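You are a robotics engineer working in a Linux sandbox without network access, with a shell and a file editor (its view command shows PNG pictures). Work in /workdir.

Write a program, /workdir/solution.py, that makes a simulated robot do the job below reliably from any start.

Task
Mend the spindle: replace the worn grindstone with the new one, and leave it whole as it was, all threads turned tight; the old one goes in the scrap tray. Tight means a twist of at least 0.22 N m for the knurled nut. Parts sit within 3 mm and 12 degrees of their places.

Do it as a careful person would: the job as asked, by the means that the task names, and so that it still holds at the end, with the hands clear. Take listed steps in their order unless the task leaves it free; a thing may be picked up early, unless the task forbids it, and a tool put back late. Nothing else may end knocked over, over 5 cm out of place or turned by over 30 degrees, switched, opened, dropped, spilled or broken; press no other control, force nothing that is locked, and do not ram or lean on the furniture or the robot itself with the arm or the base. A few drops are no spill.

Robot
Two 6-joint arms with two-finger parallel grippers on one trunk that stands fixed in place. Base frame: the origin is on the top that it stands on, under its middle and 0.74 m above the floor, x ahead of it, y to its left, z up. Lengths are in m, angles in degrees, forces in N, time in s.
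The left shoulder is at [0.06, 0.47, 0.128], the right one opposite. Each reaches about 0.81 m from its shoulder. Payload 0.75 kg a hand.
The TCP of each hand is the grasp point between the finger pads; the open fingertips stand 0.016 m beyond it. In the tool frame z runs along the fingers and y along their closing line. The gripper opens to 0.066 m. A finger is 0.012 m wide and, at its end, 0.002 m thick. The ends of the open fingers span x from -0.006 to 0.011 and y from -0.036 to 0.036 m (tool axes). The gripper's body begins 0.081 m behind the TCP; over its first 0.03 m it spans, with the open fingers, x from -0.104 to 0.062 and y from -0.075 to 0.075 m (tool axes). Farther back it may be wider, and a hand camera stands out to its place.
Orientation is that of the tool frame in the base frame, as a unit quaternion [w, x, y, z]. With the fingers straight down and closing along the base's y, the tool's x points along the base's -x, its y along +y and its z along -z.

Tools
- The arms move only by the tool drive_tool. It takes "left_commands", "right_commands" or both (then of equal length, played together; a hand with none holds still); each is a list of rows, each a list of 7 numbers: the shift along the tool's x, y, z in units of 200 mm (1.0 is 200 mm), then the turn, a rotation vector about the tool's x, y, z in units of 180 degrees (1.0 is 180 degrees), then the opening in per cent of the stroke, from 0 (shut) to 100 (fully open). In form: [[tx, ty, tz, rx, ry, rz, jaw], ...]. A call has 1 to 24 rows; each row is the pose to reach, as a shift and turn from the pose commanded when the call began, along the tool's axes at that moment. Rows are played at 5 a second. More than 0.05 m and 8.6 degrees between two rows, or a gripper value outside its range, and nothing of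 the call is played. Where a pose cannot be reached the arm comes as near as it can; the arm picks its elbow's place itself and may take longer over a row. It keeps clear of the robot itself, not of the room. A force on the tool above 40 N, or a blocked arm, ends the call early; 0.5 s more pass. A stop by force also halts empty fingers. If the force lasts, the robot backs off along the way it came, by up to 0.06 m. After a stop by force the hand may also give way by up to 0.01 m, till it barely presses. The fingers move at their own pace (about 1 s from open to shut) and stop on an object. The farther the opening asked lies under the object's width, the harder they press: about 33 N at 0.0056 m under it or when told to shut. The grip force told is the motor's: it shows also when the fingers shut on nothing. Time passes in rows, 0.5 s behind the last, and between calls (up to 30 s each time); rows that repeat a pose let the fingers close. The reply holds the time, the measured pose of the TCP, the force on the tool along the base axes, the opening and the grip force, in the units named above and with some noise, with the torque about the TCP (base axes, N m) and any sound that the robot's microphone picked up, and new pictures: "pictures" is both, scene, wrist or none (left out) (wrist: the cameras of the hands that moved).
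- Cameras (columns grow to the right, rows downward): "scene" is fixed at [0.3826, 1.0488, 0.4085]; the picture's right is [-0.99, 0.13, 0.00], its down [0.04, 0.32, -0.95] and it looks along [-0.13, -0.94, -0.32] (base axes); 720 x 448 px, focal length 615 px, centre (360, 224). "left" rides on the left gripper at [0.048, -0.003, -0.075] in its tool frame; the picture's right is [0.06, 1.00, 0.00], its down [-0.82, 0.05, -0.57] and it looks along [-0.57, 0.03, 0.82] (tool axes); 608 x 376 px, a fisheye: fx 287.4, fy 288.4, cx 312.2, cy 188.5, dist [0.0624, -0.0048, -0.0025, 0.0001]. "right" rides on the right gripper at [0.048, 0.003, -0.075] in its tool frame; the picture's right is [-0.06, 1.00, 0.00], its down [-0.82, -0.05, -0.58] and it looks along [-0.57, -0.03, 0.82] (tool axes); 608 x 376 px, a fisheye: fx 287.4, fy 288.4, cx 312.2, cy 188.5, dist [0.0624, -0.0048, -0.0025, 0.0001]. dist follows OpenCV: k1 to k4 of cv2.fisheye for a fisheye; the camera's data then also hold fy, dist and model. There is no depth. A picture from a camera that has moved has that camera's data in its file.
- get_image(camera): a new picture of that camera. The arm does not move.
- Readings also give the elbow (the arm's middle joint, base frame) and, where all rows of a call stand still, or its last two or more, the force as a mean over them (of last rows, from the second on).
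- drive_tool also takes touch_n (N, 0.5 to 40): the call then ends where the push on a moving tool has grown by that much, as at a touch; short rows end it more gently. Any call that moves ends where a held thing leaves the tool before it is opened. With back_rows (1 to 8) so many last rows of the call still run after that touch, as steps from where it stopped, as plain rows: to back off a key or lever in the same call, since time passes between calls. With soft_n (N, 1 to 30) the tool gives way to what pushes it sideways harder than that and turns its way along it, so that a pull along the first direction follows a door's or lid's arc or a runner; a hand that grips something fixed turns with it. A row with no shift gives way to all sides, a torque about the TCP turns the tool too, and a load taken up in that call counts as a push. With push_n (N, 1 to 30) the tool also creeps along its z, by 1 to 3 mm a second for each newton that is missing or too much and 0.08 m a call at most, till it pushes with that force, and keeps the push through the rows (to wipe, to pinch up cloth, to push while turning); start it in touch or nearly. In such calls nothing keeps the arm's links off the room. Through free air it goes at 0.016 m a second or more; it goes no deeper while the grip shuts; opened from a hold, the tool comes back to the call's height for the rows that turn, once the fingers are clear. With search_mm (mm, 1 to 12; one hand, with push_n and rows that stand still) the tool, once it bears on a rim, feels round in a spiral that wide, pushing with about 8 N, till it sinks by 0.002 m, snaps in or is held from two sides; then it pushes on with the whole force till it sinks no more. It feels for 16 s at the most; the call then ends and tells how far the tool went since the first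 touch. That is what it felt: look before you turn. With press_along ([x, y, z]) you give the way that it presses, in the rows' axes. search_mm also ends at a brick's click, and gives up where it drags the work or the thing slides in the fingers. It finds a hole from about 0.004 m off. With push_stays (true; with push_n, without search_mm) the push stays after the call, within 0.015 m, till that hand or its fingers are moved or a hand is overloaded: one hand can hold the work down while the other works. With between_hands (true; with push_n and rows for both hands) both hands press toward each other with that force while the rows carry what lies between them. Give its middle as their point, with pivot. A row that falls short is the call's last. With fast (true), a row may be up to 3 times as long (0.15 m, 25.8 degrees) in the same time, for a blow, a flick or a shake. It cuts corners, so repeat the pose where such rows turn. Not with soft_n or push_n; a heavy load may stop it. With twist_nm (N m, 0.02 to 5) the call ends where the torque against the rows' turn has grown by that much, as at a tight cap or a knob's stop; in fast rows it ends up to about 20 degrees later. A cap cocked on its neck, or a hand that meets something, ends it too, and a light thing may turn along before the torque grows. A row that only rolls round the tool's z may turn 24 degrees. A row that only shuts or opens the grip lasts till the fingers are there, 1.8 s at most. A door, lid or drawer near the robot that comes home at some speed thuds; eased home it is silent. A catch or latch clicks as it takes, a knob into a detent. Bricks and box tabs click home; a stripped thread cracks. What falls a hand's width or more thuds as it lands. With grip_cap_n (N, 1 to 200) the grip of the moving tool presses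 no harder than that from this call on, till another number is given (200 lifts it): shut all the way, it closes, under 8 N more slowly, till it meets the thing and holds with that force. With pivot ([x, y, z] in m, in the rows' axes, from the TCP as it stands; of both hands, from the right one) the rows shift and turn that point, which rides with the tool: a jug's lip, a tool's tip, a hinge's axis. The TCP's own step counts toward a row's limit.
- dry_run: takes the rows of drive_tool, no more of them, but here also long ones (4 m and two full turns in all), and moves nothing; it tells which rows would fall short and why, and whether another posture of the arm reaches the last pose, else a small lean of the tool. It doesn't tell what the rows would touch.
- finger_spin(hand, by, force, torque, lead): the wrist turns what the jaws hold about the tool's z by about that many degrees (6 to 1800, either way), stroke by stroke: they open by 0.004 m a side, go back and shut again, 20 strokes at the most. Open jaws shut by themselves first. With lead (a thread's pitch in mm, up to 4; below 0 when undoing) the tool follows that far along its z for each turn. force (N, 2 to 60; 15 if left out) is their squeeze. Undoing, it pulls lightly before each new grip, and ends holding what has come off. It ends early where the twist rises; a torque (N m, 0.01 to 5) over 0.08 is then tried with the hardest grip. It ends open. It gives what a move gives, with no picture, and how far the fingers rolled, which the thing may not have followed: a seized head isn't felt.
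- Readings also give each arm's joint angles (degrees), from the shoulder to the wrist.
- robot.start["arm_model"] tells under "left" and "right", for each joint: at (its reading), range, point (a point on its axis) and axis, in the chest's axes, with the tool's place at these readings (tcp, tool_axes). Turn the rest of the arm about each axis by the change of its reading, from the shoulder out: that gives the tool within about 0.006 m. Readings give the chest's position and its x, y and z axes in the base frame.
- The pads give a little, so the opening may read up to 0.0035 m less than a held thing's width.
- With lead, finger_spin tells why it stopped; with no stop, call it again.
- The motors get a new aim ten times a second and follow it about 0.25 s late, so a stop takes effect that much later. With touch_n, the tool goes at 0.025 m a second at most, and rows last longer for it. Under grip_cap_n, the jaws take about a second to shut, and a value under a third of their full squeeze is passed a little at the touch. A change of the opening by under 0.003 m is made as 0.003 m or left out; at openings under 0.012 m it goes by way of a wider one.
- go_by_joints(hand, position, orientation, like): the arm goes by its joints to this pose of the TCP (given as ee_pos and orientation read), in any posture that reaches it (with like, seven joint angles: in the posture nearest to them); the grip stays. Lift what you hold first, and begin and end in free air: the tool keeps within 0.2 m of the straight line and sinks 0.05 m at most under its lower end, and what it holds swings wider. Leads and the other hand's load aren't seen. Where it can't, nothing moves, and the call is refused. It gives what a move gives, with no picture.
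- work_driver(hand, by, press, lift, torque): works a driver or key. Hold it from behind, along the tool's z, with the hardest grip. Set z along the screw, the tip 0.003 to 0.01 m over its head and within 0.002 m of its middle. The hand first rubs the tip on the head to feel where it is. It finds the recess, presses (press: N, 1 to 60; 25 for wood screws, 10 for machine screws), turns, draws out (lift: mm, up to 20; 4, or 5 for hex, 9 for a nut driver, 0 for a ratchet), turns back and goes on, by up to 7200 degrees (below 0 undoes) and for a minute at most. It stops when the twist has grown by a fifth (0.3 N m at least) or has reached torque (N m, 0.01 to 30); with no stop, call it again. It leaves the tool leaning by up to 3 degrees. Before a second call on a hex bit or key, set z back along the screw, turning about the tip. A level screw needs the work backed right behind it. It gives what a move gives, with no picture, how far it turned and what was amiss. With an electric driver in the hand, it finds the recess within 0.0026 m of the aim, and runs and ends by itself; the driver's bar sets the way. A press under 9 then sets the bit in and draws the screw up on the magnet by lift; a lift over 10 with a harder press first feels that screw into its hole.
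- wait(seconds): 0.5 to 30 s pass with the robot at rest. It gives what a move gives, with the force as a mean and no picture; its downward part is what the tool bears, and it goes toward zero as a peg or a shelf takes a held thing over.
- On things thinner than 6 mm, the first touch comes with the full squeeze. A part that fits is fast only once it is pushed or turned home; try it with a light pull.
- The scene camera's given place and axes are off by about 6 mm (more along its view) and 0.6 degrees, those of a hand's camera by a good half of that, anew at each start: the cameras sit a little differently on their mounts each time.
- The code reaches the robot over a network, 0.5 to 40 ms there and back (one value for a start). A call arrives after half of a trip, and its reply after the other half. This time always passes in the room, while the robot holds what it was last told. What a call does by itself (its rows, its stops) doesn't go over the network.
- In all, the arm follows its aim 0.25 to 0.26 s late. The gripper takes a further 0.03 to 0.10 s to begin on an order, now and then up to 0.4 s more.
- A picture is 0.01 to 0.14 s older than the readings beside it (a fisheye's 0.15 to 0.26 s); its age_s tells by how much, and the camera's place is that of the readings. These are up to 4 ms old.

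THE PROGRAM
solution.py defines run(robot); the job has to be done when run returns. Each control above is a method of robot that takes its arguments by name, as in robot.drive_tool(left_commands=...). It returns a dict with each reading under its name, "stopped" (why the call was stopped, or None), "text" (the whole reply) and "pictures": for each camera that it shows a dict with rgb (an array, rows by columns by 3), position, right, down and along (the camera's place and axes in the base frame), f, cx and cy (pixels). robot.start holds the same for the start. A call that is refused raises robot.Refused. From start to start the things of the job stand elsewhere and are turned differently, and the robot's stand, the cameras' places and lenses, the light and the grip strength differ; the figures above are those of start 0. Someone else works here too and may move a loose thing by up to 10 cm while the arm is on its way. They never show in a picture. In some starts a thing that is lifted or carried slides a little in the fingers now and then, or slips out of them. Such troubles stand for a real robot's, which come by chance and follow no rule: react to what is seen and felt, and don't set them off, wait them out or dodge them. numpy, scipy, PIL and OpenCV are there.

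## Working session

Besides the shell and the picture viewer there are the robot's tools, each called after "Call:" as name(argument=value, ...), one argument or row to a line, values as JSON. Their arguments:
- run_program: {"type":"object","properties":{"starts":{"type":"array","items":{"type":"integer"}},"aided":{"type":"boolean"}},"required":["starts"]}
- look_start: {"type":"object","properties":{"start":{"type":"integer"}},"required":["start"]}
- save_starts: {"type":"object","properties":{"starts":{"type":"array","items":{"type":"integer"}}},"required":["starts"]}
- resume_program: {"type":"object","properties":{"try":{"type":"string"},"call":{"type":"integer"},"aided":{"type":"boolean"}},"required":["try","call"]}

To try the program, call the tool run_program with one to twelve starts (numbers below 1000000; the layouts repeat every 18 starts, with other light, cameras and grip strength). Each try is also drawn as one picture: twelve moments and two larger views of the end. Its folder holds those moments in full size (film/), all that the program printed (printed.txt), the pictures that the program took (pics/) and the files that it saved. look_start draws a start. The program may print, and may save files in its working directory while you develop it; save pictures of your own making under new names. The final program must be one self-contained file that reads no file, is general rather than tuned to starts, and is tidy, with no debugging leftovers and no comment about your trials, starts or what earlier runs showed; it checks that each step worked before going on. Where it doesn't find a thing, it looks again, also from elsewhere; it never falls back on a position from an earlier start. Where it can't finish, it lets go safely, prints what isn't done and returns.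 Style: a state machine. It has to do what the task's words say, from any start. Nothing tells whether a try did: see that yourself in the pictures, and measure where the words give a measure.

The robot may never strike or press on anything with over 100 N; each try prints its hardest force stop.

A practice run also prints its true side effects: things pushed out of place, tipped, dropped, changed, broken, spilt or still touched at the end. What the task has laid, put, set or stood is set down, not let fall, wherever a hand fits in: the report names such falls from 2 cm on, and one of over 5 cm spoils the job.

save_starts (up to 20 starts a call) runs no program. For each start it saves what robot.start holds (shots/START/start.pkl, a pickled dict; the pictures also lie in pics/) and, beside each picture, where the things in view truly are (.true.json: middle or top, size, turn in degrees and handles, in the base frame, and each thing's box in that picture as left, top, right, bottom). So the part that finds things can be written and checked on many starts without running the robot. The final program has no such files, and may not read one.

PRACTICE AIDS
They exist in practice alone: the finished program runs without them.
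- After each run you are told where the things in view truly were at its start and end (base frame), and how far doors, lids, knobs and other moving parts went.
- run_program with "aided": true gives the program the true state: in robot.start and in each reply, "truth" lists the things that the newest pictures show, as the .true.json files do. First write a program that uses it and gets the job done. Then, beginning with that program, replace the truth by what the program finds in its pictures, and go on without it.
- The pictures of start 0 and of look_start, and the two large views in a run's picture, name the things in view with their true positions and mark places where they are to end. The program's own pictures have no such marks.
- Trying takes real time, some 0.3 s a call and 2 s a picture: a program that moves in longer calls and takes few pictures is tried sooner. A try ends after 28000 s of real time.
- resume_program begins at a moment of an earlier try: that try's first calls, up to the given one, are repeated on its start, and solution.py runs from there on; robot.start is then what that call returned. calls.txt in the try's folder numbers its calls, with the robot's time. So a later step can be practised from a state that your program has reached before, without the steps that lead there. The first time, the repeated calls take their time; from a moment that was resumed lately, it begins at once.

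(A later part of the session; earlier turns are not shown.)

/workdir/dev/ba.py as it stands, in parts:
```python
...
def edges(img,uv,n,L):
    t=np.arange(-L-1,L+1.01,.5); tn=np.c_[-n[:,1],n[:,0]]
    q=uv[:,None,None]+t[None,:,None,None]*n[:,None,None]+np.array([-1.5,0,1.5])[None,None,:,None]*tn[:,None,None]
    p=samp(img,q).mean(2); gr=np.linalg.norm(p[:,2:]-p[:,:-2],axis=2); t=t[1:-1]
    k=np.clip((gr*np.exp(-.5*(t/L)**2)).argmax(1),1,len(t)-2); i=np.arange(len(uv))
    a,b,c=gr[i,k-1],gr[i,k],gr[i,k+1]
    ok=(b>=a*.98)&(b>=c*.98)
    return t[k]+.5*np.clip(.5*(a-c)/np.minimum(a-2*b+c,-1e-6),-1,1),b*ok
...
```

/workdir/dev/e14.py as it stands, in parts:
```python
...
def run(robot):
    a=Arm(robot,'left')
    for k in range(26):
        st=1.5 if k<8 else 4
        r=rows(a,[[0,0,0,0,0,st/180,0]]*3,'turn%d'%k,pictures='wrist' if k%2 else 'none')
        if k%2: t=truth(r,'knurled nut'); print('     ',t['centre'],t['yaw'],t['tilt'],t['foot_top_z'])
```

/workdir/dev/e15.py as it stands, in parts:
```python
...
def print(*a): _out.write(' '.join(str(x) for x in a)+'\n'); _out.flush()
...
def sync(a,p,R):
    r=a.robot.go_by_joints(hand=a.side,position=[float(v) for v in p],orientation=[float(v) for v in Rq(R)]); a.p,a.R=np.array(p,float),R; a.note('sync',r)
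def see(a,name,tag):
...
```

View /workdir/view/m.png

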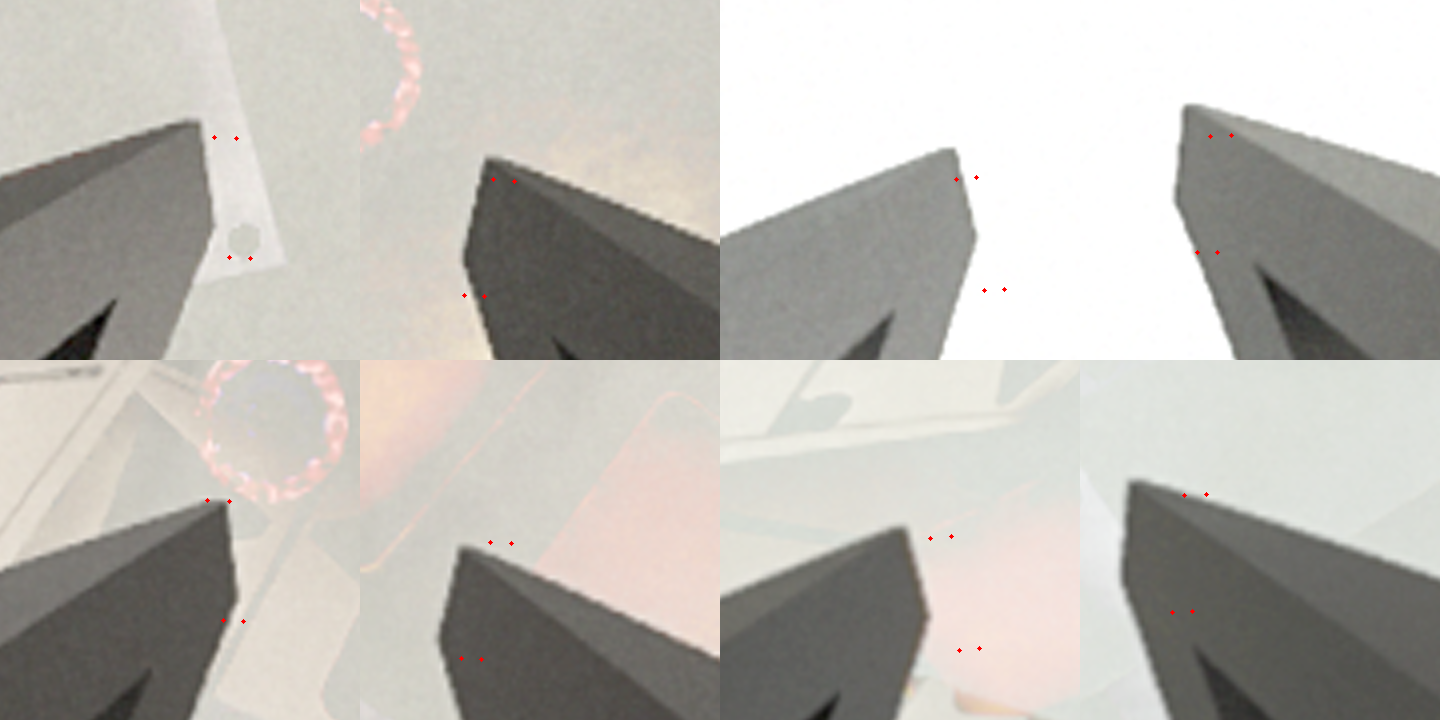

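```bash
cd /workdir; cat > dev/src/a_geometry.py <<'EOF'
"""Change the grindstone of the spindle.

Guard, nut and flange are taken off and parked on the table, the worn stone goes into the
scrap tray, and the new stone, flange, nut and guard are fitted again.  Every move is aimed
with the hand cameras.  Lengths are in metres, joint angles in radians, other angles in
degrees, and poses are 4 x 4 matrices.
"""
from dataclasses import dataclass, field

import cv2
import numpy as np
from scipy.spatial.transform import Rotation


class Setback(Exception):
    """A step did not work out; it may be tried again."""


# ---------------------------------------------------------------------------------- geometry

UP = np.array([0.0, 0.0, 1.0])


def about(axis, radians):
    """Rotation matrices about a coordinate axis (0, 1 or 2), for any array of angles."""
    i, j = (axis + 1) % 3, (axis + 2) % 3
    matrix = np.zeros(np.shape(radians) + (3, 3))
    matrix[..., axis, axis] = 1
    matrix[..., i, i] = matrix[..., j, j] = np.cos(radians)
    matrix[..., j, i] = np.sin(radians)
    matrix[..., i, j] = -np.sin(radians)
    return matrix


def frame(rotation, position):
    shape = np.broadcast_shapes(np.shape(rotation)[:-2], np.shape(position)[:-1])
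    pose = np.zeros(shape + (4, 4))
    pose[..., :3, :3], pose[..., :3, 3], pose[..., 3, 3] = rotation, position, 1
    return pose


def upright(position, yaw=0.0):
    return frame(about(2, np.radians(yaw)), position)


def inverse(pose):
    return np.linalg.inv(pose)


def apply(pose, points):
    return points @ np.swapaxes(pose[..., :3, :3], -1, -2) + pose[..., None, :3, 3]


def raised(pose, height):
    return upright(np.multiply.outer(height, UP)) @ pose


def nudge(step):
    """The pose of a small step: a rotation vector, then a shift."""
    return frame(Rotation.from_rotvec(step[:3]).as_matrix(), step[3:])


def step_of(pose):
    return np.r_[Rotation.from_matrix(pose[:3, :3]).as_rotvec(), pose[:3, 3]]


def spread(degrees, metres):
    """Covariance of a step, from its standard deviations."""
    return np.diag(np.r_[np.radians(degrees) * np.ones(3), metres * np.ones(3)] ** 2)


def distance(a, b):
    """Distance on the table's plane."""
    return np.linalg.norm(np.asarray(a)[..., :2] - np.asarray(b)[..., :2], axis=-1)


def wrapped(degrees):
    return (degrees + 180) % 360 - 180


def grid(xs, ys, z=0.0):
    """Points of a level grid, indexed [y, x]."""
    x, y = np.meshgrid(xs, ys)
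    return np.dstack([x, y, np.full(x.shape, z)])


def span(half, step):
    count = int(round(half / step))
    return np.arange(-count, count + 1) * step


def hand_pose(point, yaw, lean, reach=0.0):
    """Tool pose with the fingers down and the place `reach` beyond the TCP at `point`.

    The hand leans about its closing line, the wrist moving toward the heading `yaw`."""
    rotation = about(2, np.radians(yaw)) @ about(1, np.radians(np.add(lean, 180)))
    return frame(rotation, point - reach * rotation[..., 2])


# -------------------------------------------------------------------------------- kinematics

UPPER_ARM, FOREARM, WRIST_TO_TCP = np.hypot(0.06, 0.3), 0.3, 0.2
ELBOW_BEND = np.arctan2(0.06, 0.3)


def elbow_of(shoulder, q):
    link = about(2, q[..., 0]) @ about(1, q[..., 1] + ELBOW_BEND)
    return shoulder + UPPER_ARM * link[..., 2]


def pose_of(shoulder, q):
    forearm = about(2, q[..., 0]) @ about(1, q[..., 1] + q[..., 2])
    tool = forearm @ about(2, q[..., 3]) @ about(1, q[..., 4]) @ about(2, q[..., 5])
    wrist = elbow_of(shoulder, q) + FOREARM * forearm[..., 2]
    return frame(tool, wrist + WRIST_TO_TCP * tool[..., 2])


def joints_of(shoulder, pose):
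    """Elbow-up joint angles for tool poses; the arm is stretched where they are too far."""
    x, y, z = np.moveaxis(pose[..., :3, 3] - WRIST_TO_TCP * pose[..., :3, 2] - shoulder, -1, 0)
    cosine = (x * x + y * y + z * z - UPPER_ARM ** 2 - FOREARM ** 2) / (2 * UPPER_ARM * FOREARM)
    elbow = np.arccos(np.clip(cosine, -1, 1))
    swing = np.arctan2(y, x)
    tip = np.arctan2(np.hypot(x, y), z) - np.arctan2(FOREARM * np.sin(elbow),
                                                     UPPER_ARM + FOREARM * np.cos(elbow))
    w = np.swapaxes(about(2, swing) @ about(1, tip + elbow), -1, -2) @ pose[..., :3, :3]
    return np.stack([swing, tip - ELBOW_BEND, elbow + ELBOW_BEND,
                     np.arctan2(w[..., 1, 2], w[..., 0, 2]),
                     np.arccos(np.clip(w[..., 2, 2], -1, 1)),
                     np.arctan2(w[..., 2, 1], -w[..., 2, 0])], axis=-1)
EOF
cat > dev/src/b_photo.py <<'EOF'


# ---------------------------------------------------------------------------------- pictures

def camera_pose(picture):
    u, _, v = np.linalg.svd(np.array([picture['right'], picture['down'], picture['along']]).T)
    return frame(u @ v, np.array(picture['position']))


def blur(image, sigma):
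    return cv2.GaussianBlur(image.astype(np.float32), (0, 0), sigma)


def slopes(image):
    return (cv2.Sobel(image, cv2.CV_32F, 1, 0, scale=1 / 8),
            cv2.Sobel(image, cv2.CV_32F, 0, 1, scale=1 / 8))


def sample(image, pixels, border=cv2.BORDER_REPLICATE):
    """Interpolated values of an image at an array of pixel positions."""
    flat = pixels.reshape(len(pixels), -1, 2).astype(np.float32)
    values = cv2.remap(image, flat, None, cv2.INTER_LINEAR, borderMode=border)
    return values.reshape(pixels.shape[:-1] + image.shape[2:])


def colour_share(rgb, colour):
    """How clearly pixels are red, yellow or blue, from 0 to 1."""
    r, g, b = np.moveaxis(rgb, -1, 0)
    excess = {'red': r - np.maximum(g, b) - np.maximum(g - b, 0),
              'yellow': np.minimum(r, g) - b - 0.3 * abs(r - g),
              'blue': b - r}[colour]
    return np.clip((excess / (rgb.max(axis=-1) + 15) - 0.1) / 0.15, 0, 1).astype(np.float32)


class Photo:
    """A hand camera's picture, with the camera's pose and the pixels the fingers leave free."""

    def __init__(self, picture, pose):
        self.pose = pose
        self.focus = np.array([picture['f'], picture['fy']])
        self.middle = np.array([picture['cx'], picture['cy']])
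        self.bend = np.r_[picture['dist'][::-1], 1]
        self.rgb = blur(picture['rgb'], 0.8)
        self.free = np.zeros(self.rgb.shape[:2], np.float32)
        self.free[4:-4, 4:-4] = 1
        grey = self.rgb.mean(axis=2)
        slope = np.linalg.norm(np.dstack(slopes(self.rgb)), axis=2)
        self.grain = 1.0 + 1.5 * np.percentile(slope[grey >= np.median(grey)], 35)

    def pixels(self, points):
        local = (points - self.pose[:3, 3]) @ self.pose[:3, :3]
        radius = np.hypot(local[..., 0], local[..., 1]) + 1e-12
        angle = np.minimum(np.arctan2(radius, local[..., 2]), 1.5)
        scale = angle * np.polyval(self.bend, angle * angle) / radius
        return local[..., :2] * scale[..., None] * self.focus + self.middle

    def shows(self, pixels):
        return sample(self.free, pixels, cv2.BORDER_CONSTANT) > 0.5

    def pixel_size(self, point):
        return np.linalg.norm(point - self.pose[:3, 3]) / self.focus[0]


# An outline is an array of edge points: position, direction of the edge, and contrast
# (1 where the thing is known to be darker than what lies around it, else 0).

def circle(radius, z, count=48, centre=(0, 0), contrast=0):
    angle = np.linspace(0, 2 * np.pi, count, endpoint=False)
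    c, s, one = np.cos(angle), np.sin(angle), np.ones(count)
    return np.c_[centre[0] + radius * c, centre[1] + radius * s, z * one, -s, c, 0 * one,
                 contrast * one]


def segment(start, end, count, contrast=0):
    way = np.subtract(end, start)
    points = start + np.outer((np.arange(count) + 0.5) / count, way)
    return np.c_[points, np.tile(np.r_[way / np.linalg.norm(way), contrast], (count, 1))]


def project(photo, outline, pose):
    """Pixel positions of an outline and its outward normals in the picture."""
    pixels = photo.pixels(apply(pose, outline[:, :3]))
    along = photo.pixels(apply(pose, outline[:, :3] + 1e-4 * outline[:, 3:6])) - pixels
    along /= np.linalg.norm(along, axis=1, keepdims=True)
    return pixels, np.c_[-along[:, 1], along[:, 0]]


def edge_strength(change, contrast):
    """Strength of colour changes across edges (axes: edge point, trial, colour)."""
    signed = np.maximum(change.sum(axis=-1), 0) / np.sqrt(3)
    return np.where(contrast[:, None] > 0, signed, np.linalg.norm(change, axis=-1))


def best_shift(photo, pixels, normals, contrast, reach):
    """The shift in pixels that lays the most outline points on edges."""
    shifts = grid(span(reach, 1), span(reach, 1))[..., :2].reshape(-1, 2)
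    across, down = (sample(slope, pixels[:, None] + shifts) for slope in slopes(blur(photo.rgb, 1)))
    change = across * normals[:, None, :1] + down * normals[:, None, 1:]
    askew = np.linalg.norm(across * normals[:, None, 1:] - down * normals[:, None, :1], axis=-1)
    strength = edge_strength(change, contrast)
    score = (strength / (strength + 2 * askew + 2 * photo.grain)).mean(axis=0)
    return shifts[np.argmax(score * (1 - 0.1 * (shifts ** 2).sum(axis=1) / reach ** 2))]


def nearest_edges(photo, pixels, normals, contrast, reach):
    """For each outline point: how far along its normal an edge lies, and how clear it is."""
    steps = span(reach + 1, 0.5)
    line = pixels[:, None] + steps[:, None] * normals[:, None]
    aside = 1.2 * normals[:, None, ::-1] * [1, -1]
    profile = sum(sample(photo.rgb, line + k * aside) for k in (-1, 0, 1)) / 3
    strength = edge_strength((profile[:, 3:] - profile[:, :-3]) / 1.5, contrast)
    steps = steps[:-3] + 0.75
    left, mid, right = strength[:, :-2], strength[:, 1:-1], strength[:, 2:]
    peaks = mid * (mid >= left) * (mid >= right)
    pick = np.arange(len(pixels)), np.argmax(peaks * np.exp(-(steps[1:-1] / reach) ** 2), axis=1)
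    a, b, c = left[pick], mid[pick], right[pick]
    offset = steps[1:-1][pick[1]] + 0.25 * np.clip((c - a) / (2 * b - a - c + 1e-6), -1, 1)
    return offset, np.clip(peaks[pick] / photo.grain - 0.7, 0, 1.5) / 1.5


@dataclass
class Fit:
    pose: np.ndarray
    step: np.ndarray
    cov: np.ndarray
    match: np.ndarray
    shown: np.ndarray

    def quality(self, which=slice(None)):
        return self.match[which].sum() / max(self.shown[which].sum(), 8)


def align(photo, outline, pose, cov, search=0):
    """Move `pose` by a step of prior covariance `cov` till the outline lies on edges."""
    step, prior, contrast = np.zeros(6), np.linalg.inv(cov), outline[:, 6]
    posterior = cov

    def linearised():
        at = [photo.pixels(apply(pose @ nudge(step + d), outline[:, :3]))
              for d in np.r_[np.zeros((1, 6)), 1e-5 * np.eye(6)]]
        return at[0], np.stack([(moved - at[0]) / 1e-5 for moved in at[1:]], axis=-1)

    def solve(targets, normals, weight, slack):
        nonlocal step, posterior
        for _ in range(4):
            pixels, jacobian = linearised()
            miss = ((targets - pixels) * normals).sum(axis=1)
            rows = np.einsum('ni,nij->nj', normals, jacobian)
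            trust = weight / (1 + (miss / slack) ** 2)
            posterior = np.linalg.inv(prior + rows.T @ (trust[:, None] * rows))
            step = step + posterior @ (rows.T @ (trust * miss) - prior @ step)
        return miss

    if search:
        pixels, normals = project(photo, outline, pose)
        shown = photo.shows(pixels)
        if shown.any():
            shift = best_shift(photo, pixels[shown], normals[shown], contrast[shown], search)
            solve(pixels + shift, normals, shown / 4, 50)
    for reach in (5, 3.5, 2.5, 2):
        pixels, normals = project(photo, outline, pose @ nudge(step))
        shown = photo.shows(pixels)
        offset, clarity = nearest_edges(photo, pixels, normals, contrast, reach)
        miss = solve(pixels + offset[:, None] * normals, normals, clarity * shown, reach / 3)
    return Fit(pose @ nudge(step), step, posterior, clarity * shown * (abs(miss) < 1), shown)
EOF
cat > dev/lib.py <<'EOF'
"""dev helper: load the modules in dev/src into one namespace"""
import glob,sys,pickle,json,os
sys.path.insert(0,'/workdir/dev')
for _f in sorted(glob.glob('/workdir/dev/src/*.py')): exec(compile(open(_f).read(),_f,'exec'))
np.set_printoptions(precision=4, suppress=True, linewidth=170)
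def show(im,name='/workdir/view/m.png'): cv2.imwrite(name,np.clip(im,0,255).astype(np.uint8)[:,:,::-1])
def tile(ims,cols):
    h=max(i.shape[0] for i in ims); w=max(i.shape[1] for i in ims)
    M=np.zeros((h*((len(ims)+cols-1)//cols),w*cols,3),np.uint8)
    for k,i in enumerate(ims): M[(k//cols)*h:(k//cols)*h+i.shape[0],(k%cols)*w:(k%cols)*w+i.shape[1]]=np.clip(i,0,255)
    return M
def read_pose(r,side):
    q=r[side+'_orientation']; return frame(Rotation.from_quat([q[1],q[2],q[3],q[0]]).as_matrix(),np.array(r[side+'_ee_pos']))
def survey_runs():
    return dict(sorted({int(r.split('start')[1]):r for r in glob.glob('/workdir/runs/009_start*')+glob.glob('/workdir/runs/010_start*')}.items()))
def logpics(run):
    out={}; last=None
    for tag,p,R,r in pickle.load(open(run+'/log.pkl','rb')):
        if 't' in r: last=r
        for c,d in r.get('pictures',{}).items(): out[tag if c!='scene' else tag+'_scene']=(d,last,r)
    return out
def overlay(photo,outline,pose,match=None,s=3,pad=12):
    im=cv2.resize(np.clip(photo.rgb,0,255).astype(np.uint8),None,fx=s,fy=s,interpolation=cv2.INTER_CUBIC)
    uv=photo.pixels(apply(pose,outline[:,:3]))
    for k,u in enumerate(uv): cv2.circle(im,(int(round((u[0]+.5)*s-.5)),int(round((u[1]+.5)*s-.5))),1,(0,255,0) if match is None or match[k]>.3 else (255,0,255),-1)
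    a=np.clip(uv.min(0)-pad,0,[600,370]).astype(int)*s; b=np.clip(uv.max(0)+pad,8,[608,376]).astype(int)*s
    return im[a[1]:b[1],a[0]:b[0]]
EOF
cat > dev/fingers.py <<'EOF'
from lib import *
from scipy.optimize import least_squares
def model(g):
    xa,xb,y,t,xc,yc,xd,yd=g; out=[]
    for s in (-1,1):
        P=[np.array([xc,s*yc,-0.004]),np.array([xa,s*(y+t),.016]),np.array([xa,s*y,.016]),np.array([xb,s*y,.016]),np.array([xd,s*yd,-0.004])]
        for a,b,n in ((P[0],P[1],16),(P[2],P[3],12),(P[3],P[4],16)):
            a,b=a+(b-a)*.1,b-(b-a)*.1
            out.append(segment(a,b,n,1) if s<0 else segment(b,a,n,1))
    return np.vstack(out)
g=np.array([5,-5,33,1.5,8,45,-7,33])/1e3
D=[]
for s in list(range(18))+list(range(100,140)):
    st=pickle.load(open(f'shots/{s}/start.pkl','rb'))
    for side in('left','right'):
        d=st['pictures'][side]; D.append((s,side,Photo(d,inverse(read_pose(st,side))@camera_pose(d))))
ph=D[0][2]; uv,n=project(ph,model(g),np.eye(4)); print(uv[[5,20,35,50,65,80]],n[[5,20,35,50,65,80]])
X=None
for it in range(4):
    M=model(g); F=[align(p,M,np.eye(4),spread(.4,.003),search=25) for s,side,p in D]
    good=[k for k,f in enumerate(F) if f.quality()>(.45 if it==0 else .7)]
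    S=np.array([F[k].step for k in good]); print(it,len(good),np.degrees(S[:,:3]).mean(0),np.degrees(S[:,:3]).std(0),S[:,3:].mean(0)*1e3,S[:,3:].std(0)*1e3)
    obs=[]
    for k in good:
        uv,n=project(D[k][2],M,F[k].pose); o,c=nearest_edges(D[k][2],uv,n,M[:,6],4 if it==0 else 2.5); obs.append((uv+o[:,None]*n,n,c))
    def res(v,S):
        M=model(v); return [((D[k][2].pixels(apply(nudge(s),M[:,:3]))-q)*n).sum(1)*np.sqrt(c) for k,s,(q,n,c) in zip(good,S,obs)]
    for gn in range(4):   # Schur complement Gauss-Newton
        r0=res(g,S); Jg=[np.array(res(g+1e-6*e,S))-r0 for e in np.eye(8)]; Js=[np.array(res(g,S+1e-6*e))-r0 for e in np.eye(6)]
        Jg=np.stack(Jg,-1)/1e-6; Js=np.stack(Js,-1)/1e-6; r0=np.array(r0); w=9/(1+(r0/.5)**2); P=np.linalg.inv(spread(.25,.002))
        A=np.einsum('knа,kn,knb->kаb'.replace('а','a'),Js,w,Js)+P; B=np.einsum('kna,kn,knb->kab',Js,w,Jg); C=np.einsum('kna,kn,knb->ab',Jg,w,Jg)+np.eye(8)*1e3
        bs=-np.einsum('kna,kn,kn->ka',Js,w,r0)-S@P; bg=-np.einsum('kna,kn,kn->a',Jg,w,r0); Ai=np.linalg.inv(A)
        C[7,7]+=1e14; C[3,3]+=1e14
        dg=np.linalg.solve(C-np.einsum('kab,kac,kcd->bd',B,Ai,B),bg-np.einsum('kab,kac,kc->b',B,Ai,bs)); S=S+np.einsum('kab,kb->ka',Ai,bs-B@dg); g=g+dg; g[7]=g[2]
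    print(np.round(g*1e3,2),np.median(abs(r0)))
print(np.round(sorted(f.quality() for f in F)[:20],2))
show(tile([overlay(D[k][2],M,F[k].pose,F[k].match,s=2) for k in (0,1,9,20,31,44)],2))
EOF
python3 dev/fingers.py
```

```text
[[181.7326 150.0359]
 [218.6153 148.9256]
 [213.485  180.153 ]
 [429.7498 158.5483]
 [402.1949 161.7806]
 [405.5411 189.57  ]] [[ 0.3489  0.9371]
 [-0.9932  0.1161]
 [-0.925  -0.3801]
 [-0.4276  0.904 ]
 [ 0.9698  0.2439]
 [ 0.9417 -0.3364]]Traceback (most recent call last):
  File "/workdir/dev/fingers.py", line 22, in <module>
    S=np.array([F[k].step for k in good]); print(it,len(good),np.degrees(S[:,:3]).mean(0),np.degrees(S[:,:3]).std(0),S[:,3:].mean(0)*1e3,S[:,3:].std(0)*1e3)
                                                                         ~^^^^^^
IndexError: too many indices for array: array is 1-dimensional, but 2 were indexed
```

```bash
cd /workdir; sed -i 's/if s<0 else segment(b,a,n,1)/if s>0 else segment(b,a,n,1)/; /^ph=D/d' dev/fingers.py; python3 dev/fingers.py
```

```text
0 111 [-0.0228 -0.2021  0.0224] [0.1644 0.0742 0.3175] [ 3.3731 -0.5851  0.7982] [2.5887 2.2754 2.4874]
[ 9.23 -0.49 32.23  1.5  13.94 40.15 -3.87 32.23] 0.07067884475203776
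1 97 [0.0414 0.0357 0.0022] [0.2119 0.0806 0.3067] [-0.4055 -0.5841 -0.7924] [2.4876 2.1987 2.3299]
[ 9.33 -0.3  31.82  1.5  14.03 39.56 -3.67 31.82] 0.07695477200270424
2 91 [ 0.037  -0.0017  0.013 ] [0.2232 0.0834 0.3059] [-0.2291 -0.6056 -1.5622] [2.4497 2.2035 2.2303]
[ 9.35 -0.21 31.6   1.5  14.11 39.15 -3.54 31.6 ] 0.06883967521019688
3 84 [0.0363 0.0046 0.016 ] [0.2342 0.0895 0.3134] [-0.1158 -0.6264 -1.8458] [2.4609 2.2099 2.2377]
[ 9.41 -0.09 31.44  1.5  14.2  38.91 -3.4  31.44] 0.06555894172608692
[0.49 0.55 0.55 0.63 0.63 0.64 0.65 0.66 0.66 0.67 0.67 0.67 0.68 0.68 0.68 0.68 0.68 0.68 0.68 0.68]
```

View /workdir/view/m.png

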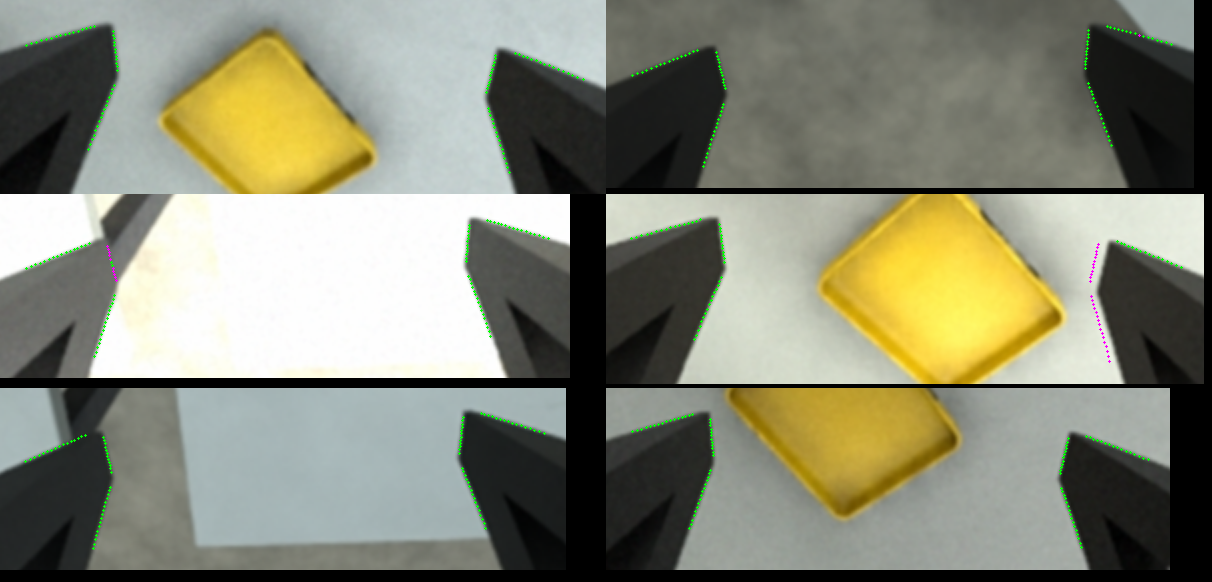

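```bash
cd /workdir; python3 - <<'EOF'
s=open('dev/src/b_photo.py').read()
s=s.replace('''def align(photo, outline, pose, cov, search=0):
    """Move `pose` by a step of prior covariance `cov` till the outline lies on edges."""''','''def align(photo, outline, pose, cov, search=0, pieces=1):
    """Move `pose` by a step of prior covariance `cov` till the outline lies on edges.

    With `search`, each of the outline's `pieces` is first sought within so many pixels."""''')
s=s.replace('''        if shown.any():
            shift = best_shift(photo, pixels[shown], normals[shown], contrast[shown], search)
            solve(pixels + shift, normals, shown / 4, 50)
''','''        for piece in np.array_split(np.arange(len(outline)), pieces):
            used = piece[shown[piece]]
            if len(used):
                pixels[piece] += best_shift(photo, pixels[used], normals[used], contrast[used], search)
        solve(pixels, normals, shown / 4, 50)
''')
open('dev/src/b_photo.py','w').write(s)
s=open('dev/fingers.py').read()
s=s.replace("search=25)","search=25,pieces=2)").replace("g=np.array([5,-5,33,1.5,8,45,-7,33])/1e3","g=np.array([9.2,-.5,32.5,1.5,14,40,-3.9,32.5])/1e3")
s=s[:s.index("show(tile")]+'''
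P={}
for r in ('003','006','011','012','013','014','017'): P.update({r+k:v for k,v in logpics(f'runs/{r}_start0').items() if 'scene' not in k})
for k,(d,last,r) in P.items():
    if last is None or not any(t in k for t in ('grip','lift','open','nins','fins0','shut')): continue
    w=last['left_width']; gg=g.copy(); gg[[2,5,7]]+=(w-.066)/2
    ph=Photo(d,inverse(read_pose(last,'left'))@camera_pose(d)); M=model(gg)
    if w<.06: M=M[np.r_[0:28,44:44+16+12+16][np.r_[0:16,16:28,28+16:28+44]]] if False else M
    f=align(ph,M,np.eye(4),spread(.4,.003),search=12,pieces=2)
    uv=ph.pixels(apply(f.pose,np.array([[.0045,s*gg[2],.016] for s in(-1,1)])))
    if f.quality()>.6: print(f'{k:28s}',w,round(f.quality(),2),np.round(apply(f.pose,np.array([[.0045,0,.016]]))[0]*1e3,2),np.round(np.linalg.norm(uv[1]-uv[0]),2))
'''
open('dev/fingers.py','w').write(s)
EOF
python3 dev/fingers.py
```

```text
0 116 [0.0172 0.0204 0.0291] [0.1675 0.0903 0.2172] [-0.2095 -0.4721 -0.7376] [3.0089 2.1182 3.5325]
[ 9.68  0.02 31.96  1.5  14.3  39.92 -3.43 31.96] 0.08317489167458822
1 116 [0.0182 0.0065 0.0292] [0.1684 0.0847 0.2156] [ 0.0198 -0.4654 -2.322 ] [2.9679 2.089  3.4872]
[ 9.85  0.24 31.81  1.5  14.54 39.55 -3.14 31.81] 0.06306698092672551
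2 116 [0.0187 0.0082 0.0295] [0.1708 0.0896 0.2157] [ 0.0091 -0.4632 -2.702 ] [2.9523 2.0807 3.4757]
[ 9.87  0.26 31.8   1.5  14.57 39.49 -3.09 31.8 ] 0.0621682370695769
3 116 [0.0184 0.0113 0.0295] [0.1713 0.0907 0.2158] [ 0.0043 -0.4628 -2.7301] [2.9506 2.0799 3.4744]
[ 9.87  0.26 31.8   1.5  14.57 39.48 -3.09 31.8 ] 0.06162055962421041
[0.9  0.9  0.94 0.94 0.95 0.96 0.98 0.98 0.98 0.98 0.98 0.98 0.98 0.99 0.99 0.99 0.99 0.99 0.99 0.99]
003gopen                     0.0658 1.0 [ 6.43 -0.32 13.42] 186.66
006knurled nut_open          0.0655 1.0 [ 6.51 -0.04 13.12] 186.29
006fopen                     0.0655 1.0 [ 6.72 -0.47 12.91] 186.58
006fgrip                     0.026 0.69 [ 9.59 -0.57  6.68] 77.35
006flift                     0.026 0.66 [ 9.75 -0.63  6.33] 77.54
006clamp flange_open         0.066 0.98 [ 7.21 -0.36 13.02] 187.78
006wopen                     0.066 0.73 [ 6.77 -0.32 12.84] 188.3
006worn grindstone_open      0.066 0.74 [ 6.78 -0.24 13.01] 187.9
011new grindstone_open       0.066 0.77 [ 6.5  -0.29 13.19] 187.26
011clamp flange_open         0.066 0.94 [ 6.72 -0.35 13.24] 187.85
011flange_open               0.0655 0.98 [ 6.77 -0.22 13.09] 186.75
011knurled nut_open          0.0655 0.99 [ 6.64 -0.48 13.3 ] 186.71
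012clamp flange_open         0.066 1.0 [ 6.18 -0.23 12.98] 187.52
012clamp flange_grip         0.0387 0.72 [ 7.75 -0.33 10.3 ] 112.9
012clamp flange_lift         0.0387 0.78 [ 7.87 -0.51 10.03] 113.38
012flange_open               0.066 1.0 [ 6.53 -0.67 13.33] 187.57
012knurled nut_open          0.066 0.92 [ 6.65 -0.4  13.36] 187.53
013clamp flange_open         0.066 1.0 [ 6.46 -0.39 13.09] 187.52
013clamp flange_grip         0.026 0.61 [ 9.16 -0.53  7.18] 76.49
013clamp flange_lift         0.026 0.62 [ 8.88 -0.79  7.94] 76.06
013flange_open               0.066 1.0 [ 6.56 -0.68 13.16] 187.69
013knurled nut_open          0.066 1.0 [ 6.66 -0.04 13.6 ] 187.47
014knurled nut_open          0.066 1.0 [ 6.64 -0.16 13.51] 187.43
014knurled nut_grip          0.032 0.66 [ 9.77 -0.57  5.81] 97.4
014nins0                     0.032 0.69 [ 9.8  -0.53  5.52] 97.81
014nins1                     0.032 0.69 [ 9.47 -0.34  5.35] 97.79
014nins2                     0.032 0.72 [ 9.77 -0.59  5.2 ] 98.03
017gopen                     0.066 0.93 [ 6.63 -0.34 13.  ] 187.57
017gopen2                    0.0655 0.94 [ 6.97 -0.54 13.04] 186.89
```

```bash
cd /workdir
python3 - <<'EOF'
import sys; sys.path.insert(0,'dev')
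from lib import *
for r in ('002','003','004','005','006'):
    try: P=logpics(f'runs/{r}_start0')
    except Exception as e: print(r,e); continue
    print(r,[(k,last['left_joint angles'][6],round(last['left_ee_pos'][2],3)) for k,(d,last,_) in P.items() if 'scene' not in k and last][:30])
EOF
```

```text
002 [('p1', 12.6, 0.3), ('p2', 12.9, 0.217), ('p3', 12.8, 0.18), ('p4', 15.4, 0.218), ('p5', 17.5, 0.131), ('p6', 30.4, 0.216), ('p7', 15.8, 0.118)]
003 [('g170', 12.3, 0.169), ('g148', 12.4, 0.151), ('gshut', 12.4, 0.149), ('lift', 12.7, 0.168), ('glift', 13.0, 0.282), ('gcarry', -0.8, 0.279), ('glow', -0.7, 0.155), ('gtouch', -0.6, 0.138), ('gopen', -1.1, 0.138), ('gup', -1.0, 0.2), ('n1', 15.4, 0.199), ('n2', 17.3, 0.111), ('n3', 13.6, 0.159), ('n4', 12.4, 0.15)]
004 [('n135', 11.7, 0.134), ('n113', 11.6, 0.109), ('nshut', 11.8, 0.109), ('spin0', 10.0, 0.109), ('spin1', 8.3, 0.109), ('spin2', 6.5, 0.111), ('spin3', 4.9, 0.112), ('spin4', 123.5, 0.113), ('spin5', 121.9, 0.112)]
005 [('up', 121.9, 0.118), ('spin0', 124.8, 0.118), ('spin1', 123.8, 0.12), ('spin2', 130.2, 0.116), ('spin3', 130.0, 0.117), ('spin4', 130.2, 0.118), ('spin5', 130.0, 0.119)]
006 [('nutgrip', 130.0, 0.119), ('nutlift', 130.2, 0.136), ('nutheld170', 11.4, 0.173), ('knurled nut_low', 10.8, 0.037), ('knurled nut_touch', 11.2, 0.016), ('knurled nut_open', 10.6, 0.017), ('knurled nut_up', 10.8, 0.053), ('knurled nut_high', 10.8, 0.181), ('f1', 13.4, 0.17), ('f2', 15.5, 0.105), ('f3', 11.5, 0.141), ('fopen', 12.2, 0.113), ('fgrip', 12.5, 0.112), ('flift', 12.2, 0.145), ('clamp flange_low', 31.8, 0.18), ('clamp flange_touch', 31.8, 0.149), ('clamp flange_open', 31.6, 0.147), ('clamp flange_up', 32.0, 0.182), ('clamp flange_high', 32.0, 0.228), ('w1', 13.7, 0.182), ('w2', 14.2, 0.097), ('w3', 12.0, 0.145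), ('wopen', 11.6, 0.082), ('wgrip', 12.0, 0.081), ('wlift', 12.0, 0.138), ('worn grindstone_low', 11.9, 0.055), ('worn grindstone_touch', 12.0, 0.024), ('worn grindstone_open', 12.0, 0.024), ('worn grindstone_up', 12.0, 0.055), ('worn grindstone_high', 11.7, 0.187)]
```

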